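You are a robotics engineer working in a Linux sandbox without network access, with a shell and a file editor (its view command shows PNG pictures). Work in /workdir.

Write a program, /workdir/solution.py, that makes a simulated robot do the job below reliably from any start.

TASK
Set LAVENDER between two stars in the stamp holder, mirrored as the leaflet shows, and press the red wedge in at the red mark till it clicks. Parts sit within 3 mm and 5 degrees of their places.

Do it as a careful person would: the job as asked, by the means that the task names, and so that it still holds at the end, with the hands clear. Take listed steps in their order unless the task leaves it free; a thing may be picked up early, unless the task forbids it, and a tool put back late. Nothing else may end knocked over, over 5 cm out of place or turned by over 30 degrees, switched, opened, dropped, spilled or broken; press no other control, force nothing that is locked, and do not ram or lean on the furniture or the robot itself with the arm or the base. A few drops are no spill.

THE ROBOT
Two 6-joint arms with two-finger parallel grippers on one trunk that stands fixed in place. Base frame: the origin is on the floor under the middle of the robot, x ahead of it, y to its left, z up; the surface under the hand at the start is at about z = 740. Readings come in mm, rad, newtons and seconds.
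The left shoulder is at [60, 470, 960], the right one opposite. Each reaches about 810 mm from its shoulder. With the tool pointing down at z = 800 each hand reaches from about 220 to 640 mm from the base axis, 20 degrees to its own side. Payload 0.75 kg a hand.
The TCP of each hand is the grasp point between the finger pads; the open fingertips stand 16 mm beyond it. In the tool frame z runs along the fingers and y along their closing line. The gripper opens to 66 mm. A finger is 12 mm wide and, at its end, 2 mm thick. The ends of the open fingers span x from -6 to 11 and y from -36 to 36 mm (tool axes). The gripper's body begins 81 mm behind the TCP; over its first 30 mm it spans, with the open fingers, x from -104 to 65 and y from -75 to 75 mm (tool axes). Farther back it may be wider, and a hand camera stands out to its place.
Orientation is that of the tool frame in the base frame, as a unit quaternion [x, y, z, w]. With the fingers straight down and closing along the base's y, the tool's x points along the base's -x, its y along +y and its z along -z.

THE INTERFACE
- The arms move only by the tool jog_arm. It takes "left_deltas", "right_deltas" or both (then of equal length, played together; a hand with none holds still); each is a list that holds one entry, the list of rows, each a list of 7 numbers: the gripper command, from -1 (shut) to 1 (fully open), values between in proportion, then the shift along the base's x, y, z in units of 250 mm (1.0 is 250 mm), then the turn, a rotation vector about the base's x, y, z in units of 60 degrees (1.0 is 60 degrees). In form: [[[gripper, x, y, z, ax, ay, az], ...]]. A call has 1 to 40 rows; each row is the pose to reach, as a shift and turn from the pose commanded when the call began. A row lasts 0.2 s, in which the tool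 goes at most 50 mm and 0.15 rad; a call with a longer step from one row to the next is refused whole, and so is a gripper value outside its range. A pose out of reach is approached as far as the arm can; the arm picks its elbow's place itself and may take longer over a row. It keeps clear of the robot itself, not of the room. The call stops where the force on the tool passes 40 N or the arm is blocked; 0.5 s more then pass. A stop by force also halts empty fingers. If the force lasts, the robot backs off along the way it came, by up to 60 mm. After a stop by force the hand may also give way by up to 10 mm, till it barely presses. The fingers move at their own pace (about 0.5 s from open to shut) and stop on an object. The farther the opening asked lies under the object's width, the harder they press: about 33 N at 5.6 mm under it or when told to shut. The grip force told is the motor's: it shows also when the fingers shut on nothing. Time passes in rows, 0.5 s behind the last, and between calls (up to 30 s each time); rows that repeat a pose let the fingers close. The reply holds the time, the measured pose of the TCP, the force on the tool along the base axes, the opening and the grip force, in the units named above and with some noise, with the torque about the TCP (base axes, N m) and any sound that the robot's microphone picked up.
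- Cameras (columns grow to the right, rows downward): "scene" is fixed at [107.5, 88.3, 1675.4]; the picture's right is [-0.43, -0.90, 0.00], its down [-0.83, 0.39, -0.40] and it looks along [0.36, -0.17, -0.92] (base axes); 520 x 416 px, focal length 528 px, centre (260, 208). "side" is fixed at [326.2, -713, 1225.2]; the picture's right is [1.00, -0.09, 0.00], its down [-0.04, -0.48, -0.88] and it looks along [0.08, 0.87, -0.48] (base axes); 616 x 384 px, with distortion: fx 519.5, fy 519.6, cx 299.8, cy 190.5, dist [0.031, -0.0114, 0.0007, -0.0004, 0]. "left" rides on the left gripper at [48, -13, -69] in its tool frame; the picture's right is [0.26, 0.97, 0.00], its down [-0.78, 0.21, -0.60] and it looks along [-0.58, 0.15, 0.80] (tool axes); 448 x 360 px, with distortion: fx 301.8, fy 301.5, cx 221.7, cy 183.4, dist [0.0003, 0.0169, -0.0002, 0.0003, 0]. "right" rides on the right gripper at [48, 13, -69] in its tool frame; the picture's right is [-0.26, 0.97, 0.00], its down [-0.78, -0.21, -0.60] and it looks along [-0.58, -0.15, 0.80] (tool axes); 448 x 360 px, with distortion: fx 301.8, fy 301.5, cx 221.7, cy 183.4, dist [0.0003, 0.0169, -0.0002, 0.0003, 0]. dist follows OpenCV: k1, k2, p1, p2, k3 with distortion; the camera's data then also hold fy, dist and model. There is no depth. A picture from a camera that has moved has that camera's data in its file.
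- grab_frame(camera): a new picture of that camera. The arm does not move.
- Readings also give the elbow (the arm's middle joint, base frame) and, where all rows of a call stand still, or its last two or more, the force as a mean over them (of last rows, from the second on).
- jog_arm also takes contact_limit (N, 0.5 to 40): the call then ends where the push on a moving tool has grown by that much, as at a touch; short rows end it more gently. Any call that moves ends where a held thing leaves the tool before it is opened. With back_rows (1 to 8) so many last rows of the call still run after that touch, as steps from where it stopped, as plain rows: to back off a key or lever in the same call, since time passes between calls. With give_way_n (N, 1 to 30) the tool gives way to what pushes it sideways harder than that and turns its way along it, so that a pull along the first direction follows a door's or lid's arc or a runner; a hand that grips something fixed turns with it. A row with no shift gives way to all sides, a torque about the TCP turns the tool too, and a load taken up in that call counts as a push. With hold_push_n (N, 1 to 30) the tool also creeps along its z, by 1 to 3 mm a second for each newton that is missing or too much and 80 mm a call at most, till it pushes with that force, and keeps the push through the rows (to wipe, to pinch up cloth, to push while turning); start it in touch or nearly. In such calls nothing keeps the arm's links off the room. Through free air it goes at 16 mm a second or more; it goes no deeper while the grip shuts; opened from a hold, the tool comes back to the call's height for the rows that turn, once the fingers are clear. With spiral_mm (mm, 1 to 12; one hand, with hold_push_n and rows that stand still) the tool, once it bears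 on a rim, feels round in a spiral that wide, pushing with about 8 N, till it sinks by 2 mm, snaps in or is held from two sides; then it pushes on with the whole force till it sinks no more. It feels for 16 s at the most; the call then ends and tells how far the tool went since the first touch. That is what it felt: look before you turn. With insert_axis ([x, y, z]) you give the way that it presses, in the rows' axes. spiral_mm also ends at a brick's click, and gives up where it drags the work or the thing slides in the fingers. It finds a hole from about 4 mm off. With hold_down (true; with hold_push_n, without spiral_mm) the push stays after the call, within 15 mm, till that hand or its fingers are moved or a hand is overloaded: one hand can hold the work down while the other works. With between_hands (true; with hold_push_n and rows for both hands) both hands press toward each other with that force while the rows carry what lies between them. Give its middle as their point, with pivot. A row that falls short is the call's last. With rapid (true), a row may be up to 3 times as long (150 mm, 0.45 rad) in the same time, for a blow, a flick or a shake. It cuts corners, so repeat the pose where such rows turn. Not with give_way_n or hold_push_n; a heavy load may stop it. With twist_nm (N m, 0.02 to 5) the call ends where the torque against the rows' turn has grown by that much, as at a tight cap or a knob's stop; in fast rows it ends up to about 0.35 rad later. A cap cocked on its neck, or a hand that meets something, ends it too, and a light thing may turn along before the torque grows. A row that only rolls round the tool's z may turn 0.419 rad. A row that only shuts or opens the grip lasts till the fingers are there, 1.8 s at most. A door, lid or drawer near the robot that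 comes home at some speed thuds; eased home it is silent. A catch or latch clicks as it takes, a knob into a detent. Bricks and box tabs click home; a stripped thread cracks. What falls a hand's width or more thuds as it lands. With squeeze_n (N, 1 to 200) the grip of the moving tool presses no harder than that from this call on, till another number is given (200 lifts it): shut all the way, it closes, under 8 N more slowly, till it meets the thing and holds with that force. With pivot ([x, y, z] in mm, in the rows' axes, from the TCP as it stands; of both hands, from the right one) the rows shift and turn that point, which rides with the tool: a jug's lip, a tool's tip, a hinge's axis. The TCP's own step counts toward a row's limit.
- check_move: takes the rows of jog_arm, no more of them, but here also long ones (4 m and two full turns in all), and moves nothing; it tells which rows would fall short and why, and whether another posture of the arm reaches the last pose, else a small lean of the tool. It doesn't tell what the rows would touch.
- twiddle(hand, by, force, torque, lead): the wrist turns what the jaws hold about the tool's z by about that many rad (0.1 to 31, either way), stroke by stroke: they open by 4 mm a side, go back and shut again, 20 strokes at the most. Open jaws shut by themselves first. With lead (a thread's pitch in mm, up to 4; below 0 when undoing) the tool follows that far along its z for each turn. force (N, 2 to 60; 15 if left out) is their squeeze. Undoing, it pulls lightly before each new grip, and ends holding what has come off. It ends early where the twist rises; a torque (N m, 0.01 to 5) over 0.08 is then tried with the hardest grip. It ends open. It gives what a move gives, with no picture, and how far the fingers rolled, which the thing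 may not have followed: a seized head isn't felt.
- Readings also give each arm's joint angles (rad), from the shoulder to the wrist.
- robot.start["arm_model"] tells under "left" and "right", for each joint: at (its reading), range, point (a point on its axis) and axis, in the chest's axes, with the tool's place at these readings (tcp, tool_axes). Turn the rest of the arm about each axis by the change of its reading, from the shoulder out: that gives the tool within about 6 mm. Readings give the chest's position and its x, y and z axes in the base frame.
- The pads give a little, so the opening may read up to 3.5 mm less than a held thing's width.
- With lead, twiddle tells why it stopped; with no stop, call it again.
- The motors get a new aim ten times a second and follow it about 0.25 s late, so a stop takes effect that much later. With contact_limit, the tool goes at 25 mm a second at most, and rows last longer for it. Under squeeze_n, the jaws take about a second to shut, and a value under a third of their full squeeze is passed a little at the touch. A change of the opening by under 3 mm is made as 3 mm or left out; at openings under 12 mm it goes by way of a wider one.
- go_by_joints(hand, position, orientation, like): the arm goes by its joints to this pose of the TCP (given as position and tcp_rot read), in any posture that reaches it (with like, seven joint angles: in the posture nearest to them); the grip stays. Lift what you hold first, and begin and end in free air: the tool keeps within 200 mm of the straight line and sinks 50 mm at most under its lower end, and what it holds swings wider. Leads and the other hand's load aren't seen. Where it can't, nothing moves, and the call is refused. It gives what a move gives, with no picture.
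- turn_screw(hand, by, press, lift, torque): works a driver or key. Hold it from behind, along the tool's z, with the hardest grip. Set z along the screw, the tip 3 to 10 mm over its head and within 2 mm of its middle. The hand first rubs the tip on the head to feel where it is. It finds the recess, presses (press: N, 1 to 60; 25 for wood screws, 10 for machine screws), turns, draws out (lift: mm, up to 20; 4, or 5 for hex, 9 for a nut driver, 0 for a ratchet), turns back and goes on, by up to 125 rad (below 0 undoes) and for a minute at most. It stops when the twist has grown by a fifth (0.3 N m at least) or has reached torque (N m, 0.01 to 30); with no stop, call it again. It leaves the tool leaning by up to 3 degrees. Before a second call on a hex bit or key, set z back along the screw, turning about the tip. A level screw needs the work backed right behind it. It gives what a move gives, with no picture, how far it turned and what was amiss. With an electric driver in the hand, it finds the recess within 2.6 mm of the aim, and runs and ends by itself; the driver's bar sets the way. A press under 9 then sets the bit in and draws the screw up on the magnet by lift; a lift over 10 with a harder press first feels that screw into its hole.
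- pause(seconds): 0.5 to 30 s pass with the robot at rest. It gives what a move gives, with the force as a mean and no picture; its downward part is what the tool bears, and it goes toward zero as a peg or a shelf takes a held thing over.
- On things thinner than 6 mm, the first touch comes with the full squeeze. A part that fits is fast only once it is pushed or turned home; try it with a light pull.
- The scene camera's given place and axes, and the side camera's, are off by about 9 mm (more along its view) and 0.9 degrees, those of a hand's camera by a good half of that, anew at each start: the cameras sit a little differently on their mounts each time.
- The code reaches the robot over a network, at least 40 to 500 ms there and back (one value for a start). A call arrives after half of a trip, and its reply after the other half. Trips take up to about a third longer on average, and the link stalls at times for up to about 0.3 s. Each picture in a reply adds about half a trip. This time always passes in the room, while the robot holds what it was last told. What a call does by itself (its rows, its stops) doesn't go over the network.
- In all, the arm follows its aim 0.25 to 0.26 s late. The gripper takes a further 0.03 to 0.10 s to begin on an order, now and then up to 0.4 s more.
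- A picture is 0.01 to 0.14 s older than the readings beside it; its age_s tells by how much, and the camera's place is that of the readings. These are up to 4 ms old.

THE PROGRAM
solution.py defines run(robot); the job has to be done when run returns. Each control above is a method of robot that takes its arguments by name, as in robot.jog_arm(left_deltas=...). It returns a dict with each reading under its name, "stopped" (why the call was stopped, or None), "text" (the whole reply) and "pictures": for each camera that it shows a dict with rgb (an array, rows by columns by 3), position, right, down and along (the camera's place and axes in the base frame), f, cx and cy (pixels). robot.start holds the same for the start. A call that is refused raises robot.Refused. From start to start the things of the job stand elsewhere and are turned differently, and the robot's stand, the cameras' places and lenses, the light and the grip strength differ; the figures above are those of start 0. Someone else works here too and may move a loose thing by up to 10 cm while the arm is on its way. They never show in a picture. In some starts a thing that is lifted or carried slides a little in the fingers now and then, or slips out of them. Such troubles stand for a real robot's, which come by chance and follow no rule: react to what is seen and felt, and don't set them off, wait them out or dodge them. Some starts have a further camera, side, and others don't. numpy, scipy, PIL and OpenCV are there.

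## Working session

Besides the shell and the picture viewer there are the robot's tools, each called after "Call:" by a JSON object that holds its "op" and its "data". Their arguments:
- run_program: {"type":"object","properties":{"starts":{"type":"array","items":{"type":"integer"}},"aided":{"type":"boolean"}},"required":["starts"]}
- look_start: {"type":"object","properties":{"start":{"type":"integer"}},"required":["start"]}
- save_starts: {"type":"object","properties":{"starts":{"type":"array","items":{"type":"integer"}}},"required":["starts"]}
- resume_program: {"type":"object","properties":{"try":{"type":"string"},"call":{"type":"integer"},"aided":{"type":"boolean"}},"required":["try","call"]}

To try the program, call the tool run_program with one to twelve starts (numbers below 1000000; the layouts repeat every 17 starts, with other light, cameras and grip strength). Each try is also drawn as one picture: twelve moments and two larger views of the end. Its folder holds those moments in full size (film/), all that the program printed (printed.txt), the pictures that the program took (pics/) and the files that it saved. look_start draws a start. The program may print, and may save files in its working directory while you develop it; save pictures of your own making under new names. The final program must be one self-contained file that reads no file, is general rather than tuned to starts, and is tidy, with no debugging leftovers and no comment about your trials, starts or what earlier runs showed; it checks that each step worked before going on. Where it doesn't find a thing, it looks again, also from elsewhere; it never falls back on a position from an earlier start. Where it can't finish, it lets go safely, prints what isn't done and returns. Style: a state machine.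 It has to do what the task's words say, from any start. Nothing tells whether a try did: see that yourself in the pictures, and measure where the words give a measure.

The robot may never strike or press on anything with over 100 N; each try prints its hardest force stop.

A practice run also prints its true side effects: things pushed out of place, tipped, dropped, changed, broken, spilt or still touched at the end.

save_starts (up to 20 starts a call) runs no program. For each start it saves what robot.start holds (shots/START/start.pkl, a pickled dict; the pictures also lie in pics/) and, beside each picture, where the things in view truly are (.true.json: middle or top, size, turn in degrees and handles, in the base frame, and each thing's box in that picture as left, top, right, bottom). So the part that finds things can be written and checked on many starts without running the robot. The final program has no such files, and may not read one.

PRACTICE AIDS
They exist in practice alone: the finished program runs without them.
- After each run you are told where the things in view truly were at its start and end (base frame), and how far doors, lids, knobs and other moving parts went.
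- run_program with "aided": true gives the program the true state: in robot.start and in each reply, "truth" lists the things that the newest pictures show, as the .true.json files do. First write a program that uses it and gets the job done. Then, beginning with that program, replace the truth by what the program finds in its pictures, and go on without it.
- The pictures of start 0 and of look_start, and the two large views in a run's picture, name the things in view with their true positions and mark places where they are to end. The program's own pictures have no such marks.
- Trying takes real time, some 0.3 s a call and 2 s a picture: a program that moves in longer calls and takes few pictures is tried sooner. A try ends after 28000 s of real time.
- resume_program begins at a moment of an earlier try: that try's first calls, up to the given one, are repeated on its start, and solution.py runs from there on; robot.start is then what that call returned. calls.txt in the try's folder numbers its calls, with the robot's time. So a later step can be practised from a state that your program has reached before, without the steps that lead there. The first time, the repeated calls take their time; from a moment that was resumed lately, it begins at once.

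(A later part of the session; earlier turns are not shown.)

```bash
cd /workdir; cat src/p1_base.py src/p2_arm.py
```

```text
"""Sets LAVENDER between two stars in the stamp holder and locks the row with the red wedge.

The scene camera gives a rough map. Every picture of a hand camera then refines, in one Kalman filter,
the places of the things and the errors of the arm. A small planner chooses hand and grasp, if need be
by way of the table, and a state machine carries the plan out and checks every step.

Lengths are in mm, angles in rad, poses are 4 x 4 matrices in the base frame.
"""
import contextlib
import enum
import functools
import itertools
import math
import re

import cv2
import numpy as np
from numpy.linalg import inv, norm
from scipy.spatial.transform import Rotation

DEG = math.pi / 180
HANDS = ("left", "right")

# ---------------------------------------------------------------- the things of the job

TABLE_Z = 740.0
WALL_X = 850.0
STAND_EDGE_X, STAND_Z = 200.0, 858.0
WORK_AREA = ((235.0, -560.0), (820.0, 660.0))
BLOCK_HALF = (8.0, 11.0, 13.0)
WEDGE_HALF = (6.0, 11.0, 17.0)
WEDGE_TAPER = (2.0, 10.0)
HOLDER_HALF = (105.0, 24.8, 17.0)
RIM_Z = TABLE_Z + 2 * HOLDER_HALF[2]
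LETTER_HEIGHT = 2.0
SLOT_HALF_LENGTH = 87.0
SLOT_HALF_WIDTH = 11.65
SLOT_DEPTH = 12.0
MARK_X = 96.0
LEAFLET_HALF_WIDTH = 210.0
LEAFLET_HEIGHT = 265.0
LEAFLET_LEAN = 24 * DEG

# From the plain end of the holder to the red mark: a stamp reads backwards.
ROW = "*" + "LAVENDER"[::-1] + "*"
SAME_WHEN_TURNED = ("*", "N")


def arc(x, y, rx, ry):
    """The left half of an ellipse, from its top to its bottom."""
    return [(x - rx * math.sin(a), y + ry * math.cos(a)) for a in np.linspace(0, math.pi, 9)]


# The mirrored letters as strokes on a block's top, seen from above.
BOWL = [(4.4, -7.7), (4.4, 7.7), *arc(0, 3.5, 4.8, 4.2), (4.4, -0.7)]
STROKES = {
    "*": [[(-x, -y), (x, y)] for x, y in ((0, 4.8), (4.2, 2.4), (4.2, -2.4))],
    "A": [[(-4.8, -7.7), (0, 7.7), (4.8, -7.7)], [(-3.2, -2.5), (3.2, -2.5)]],
    "D": [[(4.6, -7.7), (4.6, 7.7), *arc(1.5, 0, 6.3, 7.7), (4.6, -7.7)]],
    "E": [[(-4.8, 7.7), (4.8, 7.7), (4.8, -7.7), (-4.8, -7.7)], [(4.8, 0), (-2.8, 0)]],
    "L": [[(4.8, 7.7), (4.8, -7.7), (-4.8, -7.7)]],
    "M": [[(-4.8, -7.7), (-4.8, 7.7), (0, -2), (4.8, 7.7), (4.8, -7.7)]],
    "N": [[(-4.8, 7.7), (-4.8, -7.7), (4.8, 7.7), (4.8, -7.7)]],
    "P": [BOWL],
    "R": [BOWL, [(0.3, -0.7), (-4.8, -7.7)]],
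    "T": [[(-4.8, 7.7), (4.8, 7.7)], [(0, 7.7), (0, -7.7)]],
    "V": [[(-4.8, 7.7), (0, -7.7), (4.8, 7.7)]],
}

# ---------------------------------------------------------------- poses


def rot_x(a):
    return np.array([[1, 0, 0], [0, math.cos(a), -math.sin(a)], [0, math.sin(a), math.cos(a)]])


def rot_y(a):
    return np.array([[math.cos(a), 0, math.sin(a)], [0, 1, 0], [-math.sin(a), 0, math.cos(a)]])


def rot_z(a):
    return np.array([[math.cos(a), -math.sin(a), 0], [math.sin(a), math.cos(a), 0], [0, 0, 1]])


def frame(rotation=np.eye(3), position=(0, 0, 0)):
    pose = np.eye(4)
    pose[:3, :3], pose[:3, 3] = rotation, position
    return pose


def apply(pose, points):
    return np.asarray(points) @ pose[:3, :3].T + pose[:3, 3]


def shifted(pose, shift):
    return frame(pose[:3, :3], pose[:3, 3] + shift)


def raised(pose, height):
    return shifted(pose, (0, 0, height))


def nudged(pose, step):
    """The pose shifted by step[:3] and turned about its own origin by the rotation vector step[3:]."""
    turn = cv2.Rodrigues(np.array(step[3:], float))[0]
    return frame(turn @ pose[:3, :3], pose[:3, 3] + step[:3])


def step_between(start, end):
    """The step that nudges start onto end."""
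    turn = Rotation.from_matrix(end[:3, :3] @ start[:3, :3].T).as_rotvec()
    return np.r_[end[:3, 3] - start[:3, 3], turn]


def slopes(function, values, delta=1e-5):
    """How the pose function(values) moves with each value, as a 6 x n matrix."""
    here = function(values)
    columns = []
    for change in np.eye(len(values)) * delta:
        there = function(values + change)
        turn = there[:3, :3] @ here[:3, :3].T
        columns.append([*(there[:3, 3] - here[:3, 3]), turn[2, 1], turn[0, 2], turn[1, 0]])
    return np.array(columns).T / delta


def grid(*axes):
    return np.array(list(itertools.product(*axes)), float)


# ---------------------------------------------------------------- the arms' kinematics

SHOULDER = {"left": np.array([60.0, 470.0, 960.0]), "right": np.array([60.0, -470.0, 960.0])}
UPPER_ARM = np.array([59.55, 0.0, 300.0])
FOREARM = 300.0
WRIST_TO_TCP = 199.75
REACH = 601.0
JOINT_RANGE = np.array([[-2.0, -1.0, 0.42, -1.7, 0.3, -2.95], [2.0, 1.19, 2.6, 1.7, 2.13, 2.95]])
COMMAND_RANGE = np.array([[-2.5, -1.5, 0.33, -3.0, 0.1, -3.03], [2.5, 1.21, 3.0, 3.0, 2.18, 3.03]])


def joint_frames(hand, q):
    """The turns of upper arm, forearm and tool, and the places of elbow and wrist."""
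    upper = rot_z(q[0]) @ rot_y(q[1])
    fore = upper @ rot_y(q[2])
    elbow = SHOULDER[hand] + upper @ UPPER_ARM
    return upper, fore, fore @ rot_z(q[3]) @ rot_y(q[4]) @ rot_z(q[5]), elbow, elbow + FOREARM * fore[:, 2]


def forward(hand, q):
    _, _, tool, _, wrist = joint_frames(hand, q)
    return frame(tool, wrist + WRIST_TO_TCP * tool[:, 2])


def wrist_offset(hand, tool):
    return tool[:3, 3] - WRIST_TO_TCP * tool[:3, 2] - SHOULDER[hand]


def inverse(hand, tool):
    """The joint angles for a tool pose; for one out of reach, those of the stretched arm."""
    x, y, z = wrist_offset(hand, tool)
    upper, bend = math.hypot(UPPER_ARM[0], UPPER_ARM[2]), math.atan2(UPPER_ARM[0], UPPER_ARM[2])
    cosine = (x * x + y * y + z * z - upper ** 2 - FOREARM ** 2) / (2 * upper * FOREARM)
    fold = math.acos(min(max(cosine, -1.0), 0.9995))
    waist = math.atan2(y, x)
    shoulder = math.atan2(math.hypot(x, y), z) - bend - math.atan2(FOREARM * math.sin(fold),
                                                                   upper + FOREARM * math.cos(fold))
    rest = (rot_z(waist) @ rot_y(shoulder + fold + bend)).T @ tool[:3, :3]
    return np.array([waist, shoulder, fold + bend, math.atan2(rest[1, 2], rest[0, 2]),
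                     math.acos(min(max(rest[2, 2], -1.0), 1.0)), math.atan2(rest[2, 1], -rest[2, 0])])


def loads(hand, q):
    """Roughly the torque (N m) that the arm's own weight puts on each joint."""
    upper, fore, tool, elbow, wrist = joint_frames(hand, q)
    shoulder = SHOULDER[hand]
    masses = [(0.8, (shoulder + elbow) / 2), (1.0, (elbow + wrist) / 2), (0.9, wrist + 90 * tool[:, 2])]
    joints = [(upper[:, 1], shoulder, masses), (upper[:, 1], elbow, masses[1:]),
              (fore[:, 2], wrist, masses[2:]), ((fore @ rot_z(q[3]))[:, 1], wrist, masses[2:])]
    torques = [sum(0.00981 * m * (a[1] * (c[0] - p[0]) - a[0] * (c[1] - p[1])) for m, c in borne)
               for a, p, borne in joints]
    return np.array([0.0, *torques, 0.0])


# An arm's errors: joint offsets, give under load, place of the shoulder, and a rest that holds near one posture.
ERROR_SPREAD = np.r_[[0.04] * 6, 0.004, 0.008, 0.03, 0.03, [5.0] * 3, [0.01] * 3, [0.6] * 3, [0.003] * 3]
LOCAL_ERRORS = slice(16, 22)
USUAL_LOAD = np.array([0.0, 8.0, 3.8, 0.0, 0.0, 0.0])


def joint_errors(hand, q, errors):
    return errors[:6] + (loads(hand, q) - USUAL_LOAD) * np.r_[0, errors[6:10], 0]


def shoulder_error(hand, errors):
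    return nudged(frame(position=SHOULDER[hand]), errors[10:16]) @ frame(position=-SHOULDER[hand])


def true_tool(hand, q, errors):
    """Where the tool truly is when the joints read q."""
    bent = forward(hand, q + joint_errors(hand, q, errors))
    return nudged(shoulder_error(hand, errors) @ bent, errors[LOCAL_ERRORS])


def joint_readings(hand, tool, errors):
    """What the joints read when the tool truly has this pose."""
    q = bent = inverse(hand, inv(shoulder_error(hand, errors)) @ nudged(tool, -errors[LOCAL_ERRORS]))
    for _ in range(2):
        q = bent - joint_errors(hand, q, errors)
    return q


# ---------------------------------------------------------------- the gripper, in the tool frame

FINGERTIP = 16.0
PAD_MIDDLE = np.array([1.5, 0.0, FINGERTIP])
FULL_OPENING = 66.0
LEFT_CAMERA = frame(Rotation.from_matrix(np.transpose([[0.25631, 0.96659, 0.00041], [-0.77545, 0.20588, -0.5969],
                                                       [-0.57704, 0.15267, 0.80232]])).as_matrix(),
                    (47.735, -12.668, -70.28))
CAMERA_MOUNT = {"left": LEFT_CAMERA, "right": np.diag([1, -1, 1, 1]) @ LEFT_CAMERA @ np.diag([-1, 1, 1, 1])}

# The outline of a finger as its hand's camera sees it; y counts outward from the pad.
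FINGER_OUTLINE = np.array([[[8.04, 2.85, 13.96], [15.0, 17.05, -19.75]],
                           [[4.12, 0.0, 15.73], [-1.87, -0.03, 15.6]],
                           [[-3.25, 0.25, 12.38], [-17.03, 4.07, -26.42]]])

GRIPPER_BODY = np.vstack([
    grid(np.linspace(-30, 38, 5), np.linspace(-75, 75, 11), (-81, -105)),
    grid((46, 67), (-26, -13, 0, 13, 26), (-69, -80, -92)),
    grid((-104, -82, -60), (-22, 0, 22), (-106,)),
    grid((-119,), (-22, 0, 22), (-125, -147)),
    grid((-45, 0, 45), (-45, 0, 45), (-150, -210))])


@functools.lru_cache
def finger_points(opening):
    points = []
    for back in (0, 4, 9, 15, 22, 30, 40, 55, 75):
        inner, outer = opening / 2 + 0.08 * back, opening / 2 + 2.5 + 0.4 * min(back, 50)
        points.append(grid(np.linspace(-4 - 0.33 * back, 8 + 0.3 * back, 3), (-outer, -inner, inner, outer),
                           (FINGERTIP - back,)))
    return np.vstack(points)


# ---------------------------------------------------------------- moving an arm


class Setback(Exception):
    """A step didn't go as planned."""


class Arm:
    """Brings the true tool to a pose, against the arm's errors, its sag and its joints' friction."""

    SAG = np.array([0.0, -0.145, -0.132, -0.8, -0.5, 0.0]) * DEG
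    FRICTION = np.array([0.26, 0.28, 0.12, 0.11, 0.08, 0.22]) * DEG
    FRICTION_PER_LOAD = np.array([0.0, 0.052, 0.036, 0.0, 0.0, 0.0]) * DEG
    GIVE_TO_FORCE = 1.4
    STILL = 0.02 * DEG

    def __init__(self, robot, hand, errors):
        self.robot, self.hand, self.errors = robot, hand, errors
        self.mount, self.mount_known = CAMERA_MOUNT[hand], False
        self.opening = FULL_OPENING
        self.lag_bias = np.zeros((2, 6))
        self.shunned = []
        self.clicked = self.surveyed = False
        self.note(robot.start)
        self.guess_command()

    def note(self, reply):
        self.reply = reply
        self.clicked |= bool(re.search("heard:.*(snap|click)", reply.get("text", "")))
        turn = Rotation.from_quat(reply[self.hand + "_tcp_rot"]).as_matrix()
        self.joints = inverse(self.hand, frame(turn, reply[self.hand + "_position"]))
        self.width = reply[self.hand + "_width"]

    def guess_command(self):
        self.command, self.command_known = self.joints + self.lags(self.joints).mean(0), False

    def anchor_command(self):
        """Jogs are relative, so after a stop the commanded pose is set anew. The arm must be in free air."""
        pose = forward(self.hand, self.command)
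        self.note(self.robot.go_by_joints(hand=self.hand, position=pose[:3, 3].tolist(),
                                          orientation=Rotation.from_matrix(pose[:3, :3]).as_quat().tolist()))
        self.command_known = True

    def tool(self):
        return true_tool(self.hand, self.joints, self.errors)

    def joints_for(self, tool):
        return joint_readings(self.hand, tool, self.errors)

    def reaches(self, tool, spare=0.0):
        """The joint angles for this pose, or None where the arm can't take it with so many mm to spare."""
        if norm(wrist_offset(self.hand, tool) - self.errors[10:13]) > REACH - spare:
            return None
        q, margin = self.joints_for(tool), spare * np.array([0.01, 0.006, 0.018, 0.01, 0.006, 0.02])
        if spare and any(abs(q - posture).max() < 0.12 for posture in self.shunned):
            return None
        return q if (JOINT_RANGE[0] + margin < q).all() and (q < JOINT_RANGE[1] - margin).all() else None

    def lags(self, q, extra_load=0.0):
        """How far the command leads each joint that has come to q falling (row 0) or rising (row 1)."""
        load = loads(self.hand, q) + extra_load
        band = self.FRICTION + self.FRICTION_PER_LOAD * abs(load)
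        return self.SAG * load + np.array([-band, band]) + self.lag_bias

    def commands_for(self, path):
        """The commands that lead the joints through these angles; a joint with nothing to do keeps its own."""
        at, commands = self.joints, [self.command]
        for q in path:
            falling, rising = q + self.lags(q)
            up, down = q > at + self.STILL, q < at - self.STILL
            commands.append(np.select([up, down], [rising, falling], np.clip(commands[-1], falling, rising)))
            at = np.where(up | down, q, at)
        return np.clip(commands, *COMMAND_RANGE)

    def learn_lags(self, before):
        """Corrects the lags from where the joints have come to rest after a slow move in free air."""
        miss = np.clip(self.command - self.joints - self.lags(self.joints), -0.4 * DEG, 0.4 * DEG)
        falling = np.where(self.joints < before - 0.003, miss[0], np.minimum(miss[0], 0))
        rising = np.where(self.joints > before + 0.003, miss[1], np.maximum(miss[1], 0))
        self.lag_bias += np.array([[0.3, 0.1], [0.1, 0.3]]) @ [falling, rising]

    def send(self, commands, **options):
        """Runs through these joint commands, a row each."""
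        grip = self.opening / (FULL_OPENING / 2) - 1
        for first in range(0, len(commands), 22):
            part, start = commands[first:first + 22], forward(self.hand, self.command)
            steps = [step_between(start, forward(self.hand, q)) for q in part]
            rows = [[grip, *map(float, step[:3] / 250), *map(float, step[3:] / (60 * DEG))] for step in steps]
            self.note(self.robot.jog_arm(**{self.hand + "_deltas": [rows]}, **options))
            self.command = part[-1]
            if self.reply["stopped"] or "out of reach" in self.reply["text"]:
                self.guess_command()
                if not self.reply["stopped"]:
                    self.shunned.append(commands[-1])
                raise Setback(f"the {self.hand} arm was stopped: {self.reply['stopped'] or 'out of reach'}")

    def follow(self, path, pace=0.9):
        """Moves through a list of joint angles; pace is a share of the top speed."""
        def durations(points):
            poses = [forward(self.hand, q) for q in points]
            steps = np.array([step_between(a, b) for a, b in zip(poses, poses[1:])])
            return np.maximum(norm(steps[:, :3], axis=1) / 42, norm(steps[:, 3:], axis=1) / 0.125) + 1e-9

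        dense = np.vstack([np.linspace(a, b, 13)[1:] for a, b in zip([self.joints, *path], path)])
        commands = self.commands_for(dense)
        time = np.cumsum([0, *np.maximum(durations([self.joints, *dense]) / pace, durations(commands))])
        rows = math.ceil(time[-1])
        moments = np.cumsum([0.5] + [1.0] * (rows - 1) + [0.5, 0.0]) * time[-1] / rows
        self.send(np.column_stack([np.interp(moments, time, angles) for angles in commands.T]))

    def move(self, *tools, pace=0.3):
        """Moves the true tool through poses nearby, in straight lines."""
        path = []
        for start, end in zip([self.tool(), *tools], tools):
            step = step_between(start, end)
            legs = math.ceil(norm(step[:3]) / 20 + 1e-6)
            path += [self.joints_for(nudged(start, step * (leg + 1) / legs)) for leg in range(legs)]
        self.follow(path, pace)

    def approach(self, tool, tolerance=math.inf):
        """Moves to a pose in free air, and once more if the readings put the tool further off than the tolerance."""
        for _ in range(2):
            before = self.joints
            self.move(tool, pace=0.15)
            self.learn_lags(before)
            if norm(step_between(self.tool(), tool)[:3]) < tolerance:
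                break

    def push_down(self, force, shift=(0, 0, 0)):
        """Leads the joints so far that the tool, which rests on something, bears straight down with this force."""
        torques = self.GIVE_TO_FORCE * force / 1000 * slopes(functools.partial(forward, self.hand), self.joints)[2]
        falling, rising = self.joints_for(shifted(self.tool(), shift)) + self.lags(self.joints, torques)
        goal = np.select([torques < -0.2, torques > 0.2], [rising, falling], np.clip(self.command, falling, rising))
        self.send([*np.linspace(self.command, np.clip(goal, *COMMAND_RANGE), 5)[1:]])

    def set_opening(self, opening):
        self.opening = opening
        self.send([self.command] * 2)

    def picture(self):
        """A picture of the hand's camera, taken at rest, with the fingers masked."""
        self.note(self.robot.pause(seconds=0.5))
        view = View(self.robot.grab_frame(camera=self.hand)["pictures"][self.hand])
        view.pose = self.mount
        points = finger_points(self.width)
        for side in (1, -1):
            view.covered |= view.silhouette(points[points[:, 1] * side >= 0])
        view.pose = self.tool() @ self.mount
        return view
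```

```bash
cd /workdir; cat src/p3_vision.py
```

```text
# ---------------------------------------------------------------- pictures

TABLE, WOOD, BROWN, RED, DARK, WHITE = range(6)
# What a material may look like, in shade or in glare, and what may be seen next to it.
LOOKS = {WOOD: (WOOD, WHITE), RED: (RED, BROWN), BROWN: (BROWN, WOOD, RED, DARK, WHITE)}
BESIDE = {WOOD: (TABLE, BROWN, RED), RED: (TABLE, WOOD, BROWN, DARK, WHITE), BROWN: (TABLE,)}


def sample(image, pixels, mode=cv2.INTER_LINEAR):
    return cv2.remap(image, np.ascontiguousarray(pixels, np.float32), None, mode, borderMode=cv2.BORDER_REPLICATE)


def square(size):
    return np.ones((size, size), np.uint8)


class View:
    """A picture with its camera's pose, and each pixel sorted by its colour relative to the green table's."""

    def __init__(self, picture):
        self.rgb = picture["rgb"].astype(np.float32)
        self.size = np.array(self.rgb.shape[1::-1])
        axes = np.column_stack([picture["right"], picture["down"], picture["along"]])
        self.pose = frame(Rotation.from_matrix(axes).as_matrix(), picture["position"])
        self.focal = np.array([picture["f"], picture.get("fy", picture["f"])], float)
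        self.centre = np.array([picture["cx"], picture["cy"]], float)
        self.distortion = np.array(picture.get("dist", np.zeros(5)), float)

        smooth = cv2.GaussianBlur(self.rgb, (0, 0), 0.8) + 4
        red, blue = (np.log(smooth[..., channel] / smooth[..., 1]) for channel in (0, 2))
        light = smooth.mean(2)
        green = (red < 0) & (blue < 0) & (red + blue < -0.15) & (light > 45)
        if not green.any():
            green = light > 0
        level = np.median(light[green])
        red, blue, self.light = red - np.median(red[green]), blue - np.median(blue[green]), light / level
        warm = (red - blue > np.where(self.light > 1.05, 0.17, 0.24)) & (red > 0.12)
        self.labels = np.select(
            [red + 1.2 * blue > 0.62, warm & ((red + 0.7 * blue > 0.23) | (self.light < 0.42)), warm,
             (red < 0.09) & (abs(blue) < 0.07) & (self.light > 0.33), self.light > 0.95],
            [RED, BROWN, WOOD, TABLE, WHITE], DARK).astype(np.uint8)
        self.covered = np.zeros_like(self.labels)
        r, g, b = self.rgb.transpose(2, 0, 1) * (130 / level)
        self.colours = np.dstack([(r + 2 * g + b) / 4, 2 * (r - g), 1.2 * (g - b)]).astype(np.float32)

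    @property
    def eye(self):
        return self.pose[:3, 3]

    def local(self, points):
        return (points - self.eye) @ self.pose[:3, :3]

    def pixels(self, local):
        flat = local[..., :2] / np.maximum(local[..., 2:], 1)
        x, y = flat[..., :1], flat[..., 1:]
        r2 = np.minimum(x * x + y * y, 2)
        k1, k2, p1, p2, k3 = self.distortion
        skew = np.concatenate([2 * p1 * x * y + p2 * (r2 + 2 * x * x), 2 * p2 * x * y + p1 * (r2 + 2 * y * y)], -1)
        return (flat * (1 + r2 * (k1 + r2 * (k2 + r2 * k3))) + skew) * self.focal + self.centre

    def project(self, points):
        return self.pixels(self.local(points))

    def shows(self, points, margin=4):
        pixels = self.project(points)
        inside = (self.local(points)[:, 2] > 20) & (pixels > margin).all(1) & (pixels < self.size - margin).all(1)
        return inside & (sample(self.covered, pixels[None], cv2.INTER_NEAREST)[0] == 0)

    def on_plane(self, pixels, z):
        """Where the rays through these pixels meet the height z."""
        pixels = np.atleast_2d(pixels).astype(float)
        rays = np.c_[(pixels - self.centre) / self.focal, np.ones(len(pixels))]
        for _ in range(3):
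            rays[:, :2] += (pixels - self.pixels(rays)) / self.focal
        rays = rays @ self.pose[:3, :3].T
        return self.eye + rays * (z - self.eye[2]) / np.minimum(rays[:, 2:], -1e-3)

    def scale(self, point):
        """Pixels per mm at a point."""
        return self.focal[0] / max(self.local(point)[2], 1)

    def gradients(self, points, normals):
        """How far each point's pixel moves along its normal per mm that the point moves along x, y and z."""
        local = self.local(points)
        flat = normals * self.focal / local[:, 2:]
        return np.c_[flat, -(flat * local[:, :2]).sum(1) / local[:, 2]] @ self.pose[:3, :3].T

    def share(self, mask, *labels):
        return np.isin(self.labels[mask], labels).mean() if mask.any() else 0.0

    def silhouette(self, points):
        """The mask of the convex hull of these points, as far as it lies before the camera."""
        mask, local = np.zeros(self.labels.shape, np.uint8), self.local(points)
        ahead = local[:, 2] > 15
        if not ahead.any():
            return mask
        cuts = [a + (b - a) * (a[2] - 15) / (a[2] - b[2]) for a in local[ahead] for b in local[~ahead]]
        pixels = self.pixels(np.vstack([local[ahead], *cuts]))
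        return cv2.fillConvexPoly(mask, cv2.convexHull(np.round(pixels * 8).astype(np.int32)), 1, shift=3)

    def patches(self, mask):
        """The patches of a mask that lie on the work area."""
        mask = cv2.morphologyEx(mask.astype(np.uint8), cv2.MORPH_OPEN, square(3))
        outlines = cv2.findContours(mask, cv2.RETR_LIST, cv2.CHAIN_APPROX_SIMPLE)[0]
        blobs = [Blob(self, outline) for outline in outlines if cv2.contourArea(outline, True) < -20]
        return [blob for blob in blobs if (WORK_AREA[0] < blob.place()[:2]).all()
                and (blob.place()[:2] < WORK_AREA[1]).all() and blob.area() > 150
                and self.eye[2] - TABLE_Z > 0.35 * norm(self.eye - blob.place())]

    def islands(self):
        """The blocks and wedges that are seen whole, with the table all round them."""
        found = self.patches((self.labels != TABLE) | (cv2.dilate(self.covered, square(3)) > 0))
        return [blob for blob in found if 280 < blob.area() < 1700 and blob.fill > 0.85 and blob.material
                and (blob.hull > 0).all() and (blob.hull < self.size - 1).all()]


class Blob:
    """The convex hull of a patch of a picture."""

    def __init__(self, view, outline):
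        self.view, self.hull = view, cv2.convexHull(outline)[:, 0]
        self.fill = cv2.contourArea(outline) / cv2.contourArea(self.hull)
        self.mask = cv2.fillConvexPoly(np.zeros(view.labels.shape, np.uint8), self.hull, 1)
        rows, columns = np.nonzero(self.mask)
        self.count, self.middle = len(rows), np.array([columns.mean(), rows.mean()])
        shares = np.bincount(view.labels[rows, columns], minlength=6) / self.count
        self.material = RED if shares[RED] > 0.3 else WOOD if shares[WOOD] > 0.15 else None

    def on_table(self):
        """The share of the blob's surroundings that is table."""
        return self.view.share(cv2.dilate(self.mask, square(9)) > cv2.dilate(self.mask, square(5)), TABLE)

    def place(self):
        return self.view.on_plane(self.middle, TABLE_Z + 13)[0]

    def area(self):
        return self.count / self.view.scale(self.place()) ** 2


# ---------------------------------------------------------------- things and their edges

# The ways a box can rest, by the side that is up; the first is upright, the last upside down.
RESTS = [np.eye(3), rot_y(90 * DEG), rot_y(-90 * DEG), rot_x(90 * DEG), rot_x(-90 * DEG), rot_x(180 * DEG)]
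CORNERS = grid((-1, 1), (-1, 1), (-1, 1))


def prism_edges(half, taper=None):
    """A box's edges as (start, end, normal, normal); a taper (inset, length) thins its lower end along x."""
    x, y, z = half
    right = [(x - taper[0], -z), (x, taper[1] - z), (x, z)] if taper else [(x, -z), (x, z)]
    ring = np.array([(x, 0, z) for x, z in right] + [(-x, 0, z) for x, z in right[::-1]])
    sides = np.cross((0, 1, 0), np.roll(ring, -1, 0) - ring)
    sides /= norm(sides, axis=1, keepdims=True)
    ends = np.array([(0, -1.0, 0), (0, 1.0, 0)])
    across = [(*(corner + y * ends), sides[i - 1], sides[i]) for i, corner in enumerate(ring)]
    around = [(ring[i - 1] + y * end, ring[i] + y * end, sides[i - 1], end) for i in range(len(ring)) for end in ends]
    return np.array(across + around)


SHAPES = {WOOD: prism_edges(BLOCK_HALF), RED: prism_edges(WEDGE_HALF, WEDGE_TAPER), BROWN: prism_edges(HOLDER_HALF)}


class Body:
    """A letter block, the wedge or the holder."""

    def __init__(self, material, position):
        self.material, self.shape = material, SHAPES[material]
        self.half = self.shape[:, 0].max(0)
        self.pose = self.resting(np.eye(3), position)
        self.arm = self.seat = None
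        self.seen_from = []
        self.forget()

    def forget(self):
        self.posed, self.letter, self.certainty, self.letter_end_seen = False, None, 0.0, 0.0

    @property
    def position(self):
        return self.pose[:3, 3]

    @property
    def upright(self):
        return self.posed and self.pose[2, 2] > 0.9

    @property
    def understood(self):
        """Whether it is known how the thing rests and, for an upright block, what its letter is."""
        if self.material == WOOD and not self.upright:
            return self.posed and self.letter_end_seen > 0
        return self.posed and self.certainty > (0.1 if self.material == WOOD else 0.2)

    def extent(self):
        """Half the size of a box that surely holds the thing."""
        return self.half + (0, 0, LETTER_HEIGHT * (self.material == WOOD)) if self.posed else np.full(3, 15.0)

    def corners(self):
        return apply(self.pose, CORNERS * self.half)

    def resting(self, rotation, position):
        """The pose of standing on the table, so turned, at this x and y."""
        on_letter = self.material == WOOD and rotation[2, 2] < -0.9
        return frame(rotation, (*position[:2], TABLE_Z + abs(rotation[2]) @ self.half + on_letter * LETTER_HEIGHT))

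    def hides(self, eye, points):
        """Which points lie behind the body, seen from the eye."""
        to_body = inv(self.pose)
        start = apply(to_body, eye)
        way = apply(to_body, points) - start + 1e-9
        near, far = (-self.half - 0.8 - start) / way, (self.half + 0.8 - start) / way
        enter, leave = np.minimum(near, far).max(1), np.maximum(near, far).min(1)
        return (enter < leave) & (enter < 1) & (leave > 0)

    def distances(self, points):
        """How far each point lies outside the body, raised letter included; below zero inside."""
        grown = (0, 0, LETTER_HEIGHT / 2 * (self.material == WOOD))
        half = self.half + grown if self.posed else np.full(3, 18.0)
        beyond = abs(apply(inv(self.pose), points) - grown) - half
        return norm(np.maximum(beyond, 0), axis=1) + np.minimum(beyond.max(1), 0)

    def edge_points(self, view):
        """Points along the edges that face the camera: place, direction, way into the body, whether on the outline."""
        eye, found = apply(inv(self.pose), view.eye), []
        for edge in self.shape:
            middle, way, normals = edge[:2].mean(0), edge[1] - edge[0], edge[2:]
            facing = normals @ (eye - middle) / norm(eye - middle)
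            outline, length = facing.min() <= 0, norm(way)
            if facing.max() <= 0 or not (outline or (facing.min() > 0.12 and normals[0] @ normals[1] < 0.9)):
                continue
            count = int(min(1 + math.dist(*view.project(apply(self.pose, edge[:2]))) / 3, length / 2 + 8))
            inward = -normals[facing.argmin()] if outline else -normals.sum(0)
            found += [[*(edge[0] + way * i / (count + 1)), *(way / length), *inward, outline]
                      for i in range(1, count + 1)]
        found = np.array(found).reshape(-1, 10)
        return found[:, :3], found[:, 3:6], found[:, 6:9], found[:, 9] > 0


def find_steps(view, pixels, normals, reach, accept):
    """Searches along each normal for the strongest step in colour between two accepted labels.

    Returns the offset of the step in pixels and its strength, which is zero where there is none.
    """
    offsets = np.arange(-math.ceil(reach) - 3, math.ceil(reach) + 3.01, 0.5)
    line = pixels[:, None] + offsets[:, None] * normals[:, None]
    across = normals[:, None, ::-1] * (1, -1)
    colours = sum(sample(view.colours, line + side * across) for side in (-1, 0, 1)) / 3
    labels = sample(view.labels, line, cv2.INTER_NEAREST)
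    contrast = norm(colours[:, 8:-4] + colours[:, 7:-5] - colours[:, 4:-8] - colours[:, 5:-7], axis=2) / 3
    before, here, after = contrast[:, :-2], contrast[:, 1:-1], contrast[:, 2:]
    usable = (here >= before) & (here > after) & (here > 5) & accept(labels[:, 2:-12], labels[:, 12:-2])
    usable &= sample(view.covered, line, cv2.INTER_NEAREST)[:, 7:-7] == 0
    offsets = offsets[7:-7]
    best = (here * usable * np.exp(-0.5 * (offsets / reach) ** 2)).argmax(1)
    pick = np.arange(len(best)), best
    bend = np.minimum(before[pick] - 2 * here[pick] + after[pick], -1e-6)
    return offsets[best] + np.clip(0.25 * (before[pick] - after[pick]) / bend, -0.5, 0.5), here[pick] * usable[pick]


class Edges:
    """The edges of one body as found in a picture, within reach (pixels) of where they are expected."""

    def __init__(self, view, body, others, reach):
        self.view, self.body, self.reach = view, body, reach
        points, directions, inward, outline = body.edge_points(view)
        world, turn = apply(body.pose, points), body.pose[:3, :3]
        pixels = view.project(world)
        tangents = view.project(world + 0.1 * directions @ turn.T) - pixels
        normals = tangents[:, ::-1] * (1, -1) / (norm(tangents, axis=1, keepdims=True) + 1e-9)
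        normals *= -np.sign(((view.project(world + 0.1 * inward @ turn.T) - pixels) * normals).sum(1))[:, None]
        seen = view.shows(world)
        far = view.eye + 3 * (world - 1.5 * inward @ turn.T - view.eye)
        for other in others:
            if other is not body and seen.any():
                seen &= ~other.hides(view.eye, world)
                if other.material == body.material:
                    seen &= ~(outline & other.hides(view.eye, far))
        self.points, self.normals, self.outline = points[seen], normals[seen], outline[seen]
        self.pixels, self.weights, self.expected = pixels[seen], np.zeros(seen.sum()), 0
        if seen.any():
            self.search()

    def search(self):
        looks, behind = LOOKS[self.body.material], BESIDE[self.body.material]
        if self.body.arm:
            looks += (BROWN,)  # in the gripper's shade

        def accept(inside, outside):
            beyond = np.where(self.outline[:, None], np.isin(outside, behind) & (inside != outside),
                              np.isin(outside, looks))
            return np.isin(inside, looks) & beyond
        background = sample(self.view.labels, (self.pixels + 3 * self.normals)[None], cv2.INTER_NEAREST)[0]
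        self.expected = (self.outline & np.isin(background, (*behind, self.body.material))).sum()
        offsets, strength = find_steps(self.view, self.pixels, self.normals, self.reach, accept)
        self.pixels = self.pixels + (offsets + 0.2 * self.outline)[:, None] * self.normals
        self.weights = np.minimum(strength / 20, 1) * np.where(self.outline, 1, 0.5)

    def misses(self):
        return ((self.view.project(apply(self.body.pose, self.points)) - self.pixels) * self.normals).sum(1)

    def support(self):
        """The share of the expected outline that is found where the body is thought to be."""
        return ((self.weights > 0) & self.outline & (abs(self.misses()) < 1.3)).sum() / max(self.expected, 8)

    def agreement(self):
        """Like support, but stricter and for all edges."""
        return ((self.weights > 0) * np.exp(-0.5 * (self.misses() / 0.6) ** 2)).sum() / max(len(self.points), 8)

    def equations(self):
        """The misses, their weights, and their slopes by a step of the body and by a step of the camera."""
        world, misses = apply(self.body.pose, self.points), self.misses()
        gradients = self.view.gradients(world, self.normals)
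        weights = (self.weights / max(0.7, 0.2 * self.reach) / (1 + (misses / (0.35 * self.reach)) ** 2)) ** 2
        return (misses, weights, np.c_[gradients, np.cross(world - self.body.position, gradients)],
                -np.c_[gradients, np.cross(world - self.view.eye, gradients)])


def narrowing(reach):
    """Search distances in pixels, from this one down to the finest."""
    return [max(2.0, reach * 0.6 ** i) for i in range(max(0, math.ceil(math.log(reach / 2, 1 / 0.6))) + 2)]


def fit_body(view, body, others, spread, reach, axes=np.eye(3)):
    """Moves a body onto its edges in a picture; spread is the prior doubt of shift and turn along these axes."""
    start, basis = body.pose, np.kron(np.eye(2), axes) * spread
    x = np.zeros(6)
    for distance in narrowing(reach):
        edges = Edges(view, body, others, distance)
        for _ in range(2):
            misses, weights, by_body, _ = edges.equations()
            by_x = by_body @ basis
            x -= np.linalg.solve(by_x.T * weights @ by_x + np.eye(6), by_x.T * weights @ misses + x)
            body.pose = nudged(start, basis @ x)
    return edges.support()


def fit_mount(view, hand, opening):
    """Finds from the fingers' outline how the camera sits on the gripper; None if they aren't seen clearly."""
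    lines = [np.linspace(*line, count) for line, count in zip(FINGER_OUTLINE, (24, 8, 24))]
    points = np.vstack([(line + (0, opening / 2, 0)) * (1, side, 1) for side in (1, -1) for line in lines])
    directions = np.vstack([np.gradient(line, axis=0) * (1, side, 1) for side in (1, -1) for line in lines])
    middles = np.c_[np.ones(len(points)), np.sign(points[:, 1]) * (opening / 2 + 3), np.full(len(points), 4)]
    spread, best = np.r_[[3.5] * 3, [0.005] * 3], (0.6, None)
    view.labels, view.covered = np.where(view.light < 0.68, DARK, TABLE).astype(np.uint8), 0 * view.covered
    for x in np.c_[grid((0, -1.2, 1.2), (0, -1.2, 1.2), (0,)), np.zeros((9, 3))]:
        for reach in narrowing(24):
            view.pose = nudged(CAMERA_MOUNT[hand], spread * x)
            pixels = view.project(points)
            normals = (view.project(points + directions) - pixels)[:, ::-1] * (1, -1)
            normals /= norm(normals, axis=1, keepdims=True)
            normals *= np.sign(((pixels - view.project(middles)) * normals).sum(1))[:, None]
            offsets, strength = find_steps(view, pixels, normals, reach,
                                           lambda inside, outside: (inside == DARK) & (outside == TABLE))
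            found = (strength > 8) & view.shows(points)
            weights = found / (0.3 * reach * (1 + (offsets / (0.35 * reach)) ** 2)) ** 2
            gradients = view.gradients(points, normals)
            by_x = np.c_[gradients, np.cross(points - view.eye, gradients)] * spread
            x = x - np.linalg.solve(by_x.T * weights @ by_x + np.eye(6), by_x.T * weights @ offsets + x)
        score = (found & (abs(offsets) < 0.6)).sum() / view.shows(points).sum()
        if score > best[0]:
            best = (score, nudged(CAMERA_MOUNT[hand], spread * x))
    return best[1]


# ---------------------------------------------------------------- reading letters

LETTER_GRID = np.dstack(np.meshgrid(np.arange(-7.25, 7.3, 0.25), np.arange(-10.25, 10.3, 0.25)))


def draw_letter(strokes):
    image = np.zeros(LETTER_GRID.shape[:2], np.float32)
    for stroke in strokes:
        for a, b in zip(np.array(stroke), np.array(stroke[1:])):
            t = np.clip((LETTER_GRID - a) @ (b - a) / ((b - a) @ (b - a)), 0, 1)
            image = np.maximum(image, np.clip(5.1 - 4 * norm(LETTER_GRID - a - t[..., None] * (b - a), axis=2), 0, 1))
    return image.astype(np.float32)


LETTERS = {(letter, turned): draw_letter([np.array(stroke) * (-1 if turned else 1) for stroke in strokes])
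           for letter, strokes in STROKES.items() for turned in (False, True)
           if not (turned and letter in SAME_WHEN_TURNED)}


def match_letters(view, pose, slack=1.0, keys=LETTERS):
    """How well each letter, as it is or turned by half, matches the top of a block; also where it lies on it."""
    pad = round(slack * 4)
    flat = np.dstack(np.meshgrid(*((np.arange(n + 2 * pad) - (n - 1) / 2 - pad) / 4 for n in LETTER_GRID.shape[1::-1])))
    points = apply(pose, np.dstack([flat, np.full(flat.shape[:2], BLOCK_HALF[2] + LETTER_HEIGHT / 2)]))
    darkness = -np.log(sample(view.rgb[..., 0], view.project(points)) + 10)
    eye = apply(inv(pose), view.eye) - (0, 0, BLOCK_HALF[2])
    lean = 4 * LETTER_HEIGHT * eye[:2] / max(eye[2], 0.3 * norm(eye))
    matches = {}
    for key in keys:
        layers = [cv2.warpAffine(LETTERS[key], np.c_[np.eye(2), lean * height], LETTER_GRID.shape[1::-1])
                  for height in (-0.5, 0, 0.5)]
        template = cv2.GaussianBlur(np.max(layers, 0), (0, 0), 1 + 2.5 / view.scale(pose[:3, 3]))
        _, score, _, place = cv2.minMaxLoc(cv2.matchTemplate(darkness, template, cv2.TM_CCOEFF_NORMED))
        matches[key] = (score, (np.array(place) - pad) / 4)
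    return matches
```

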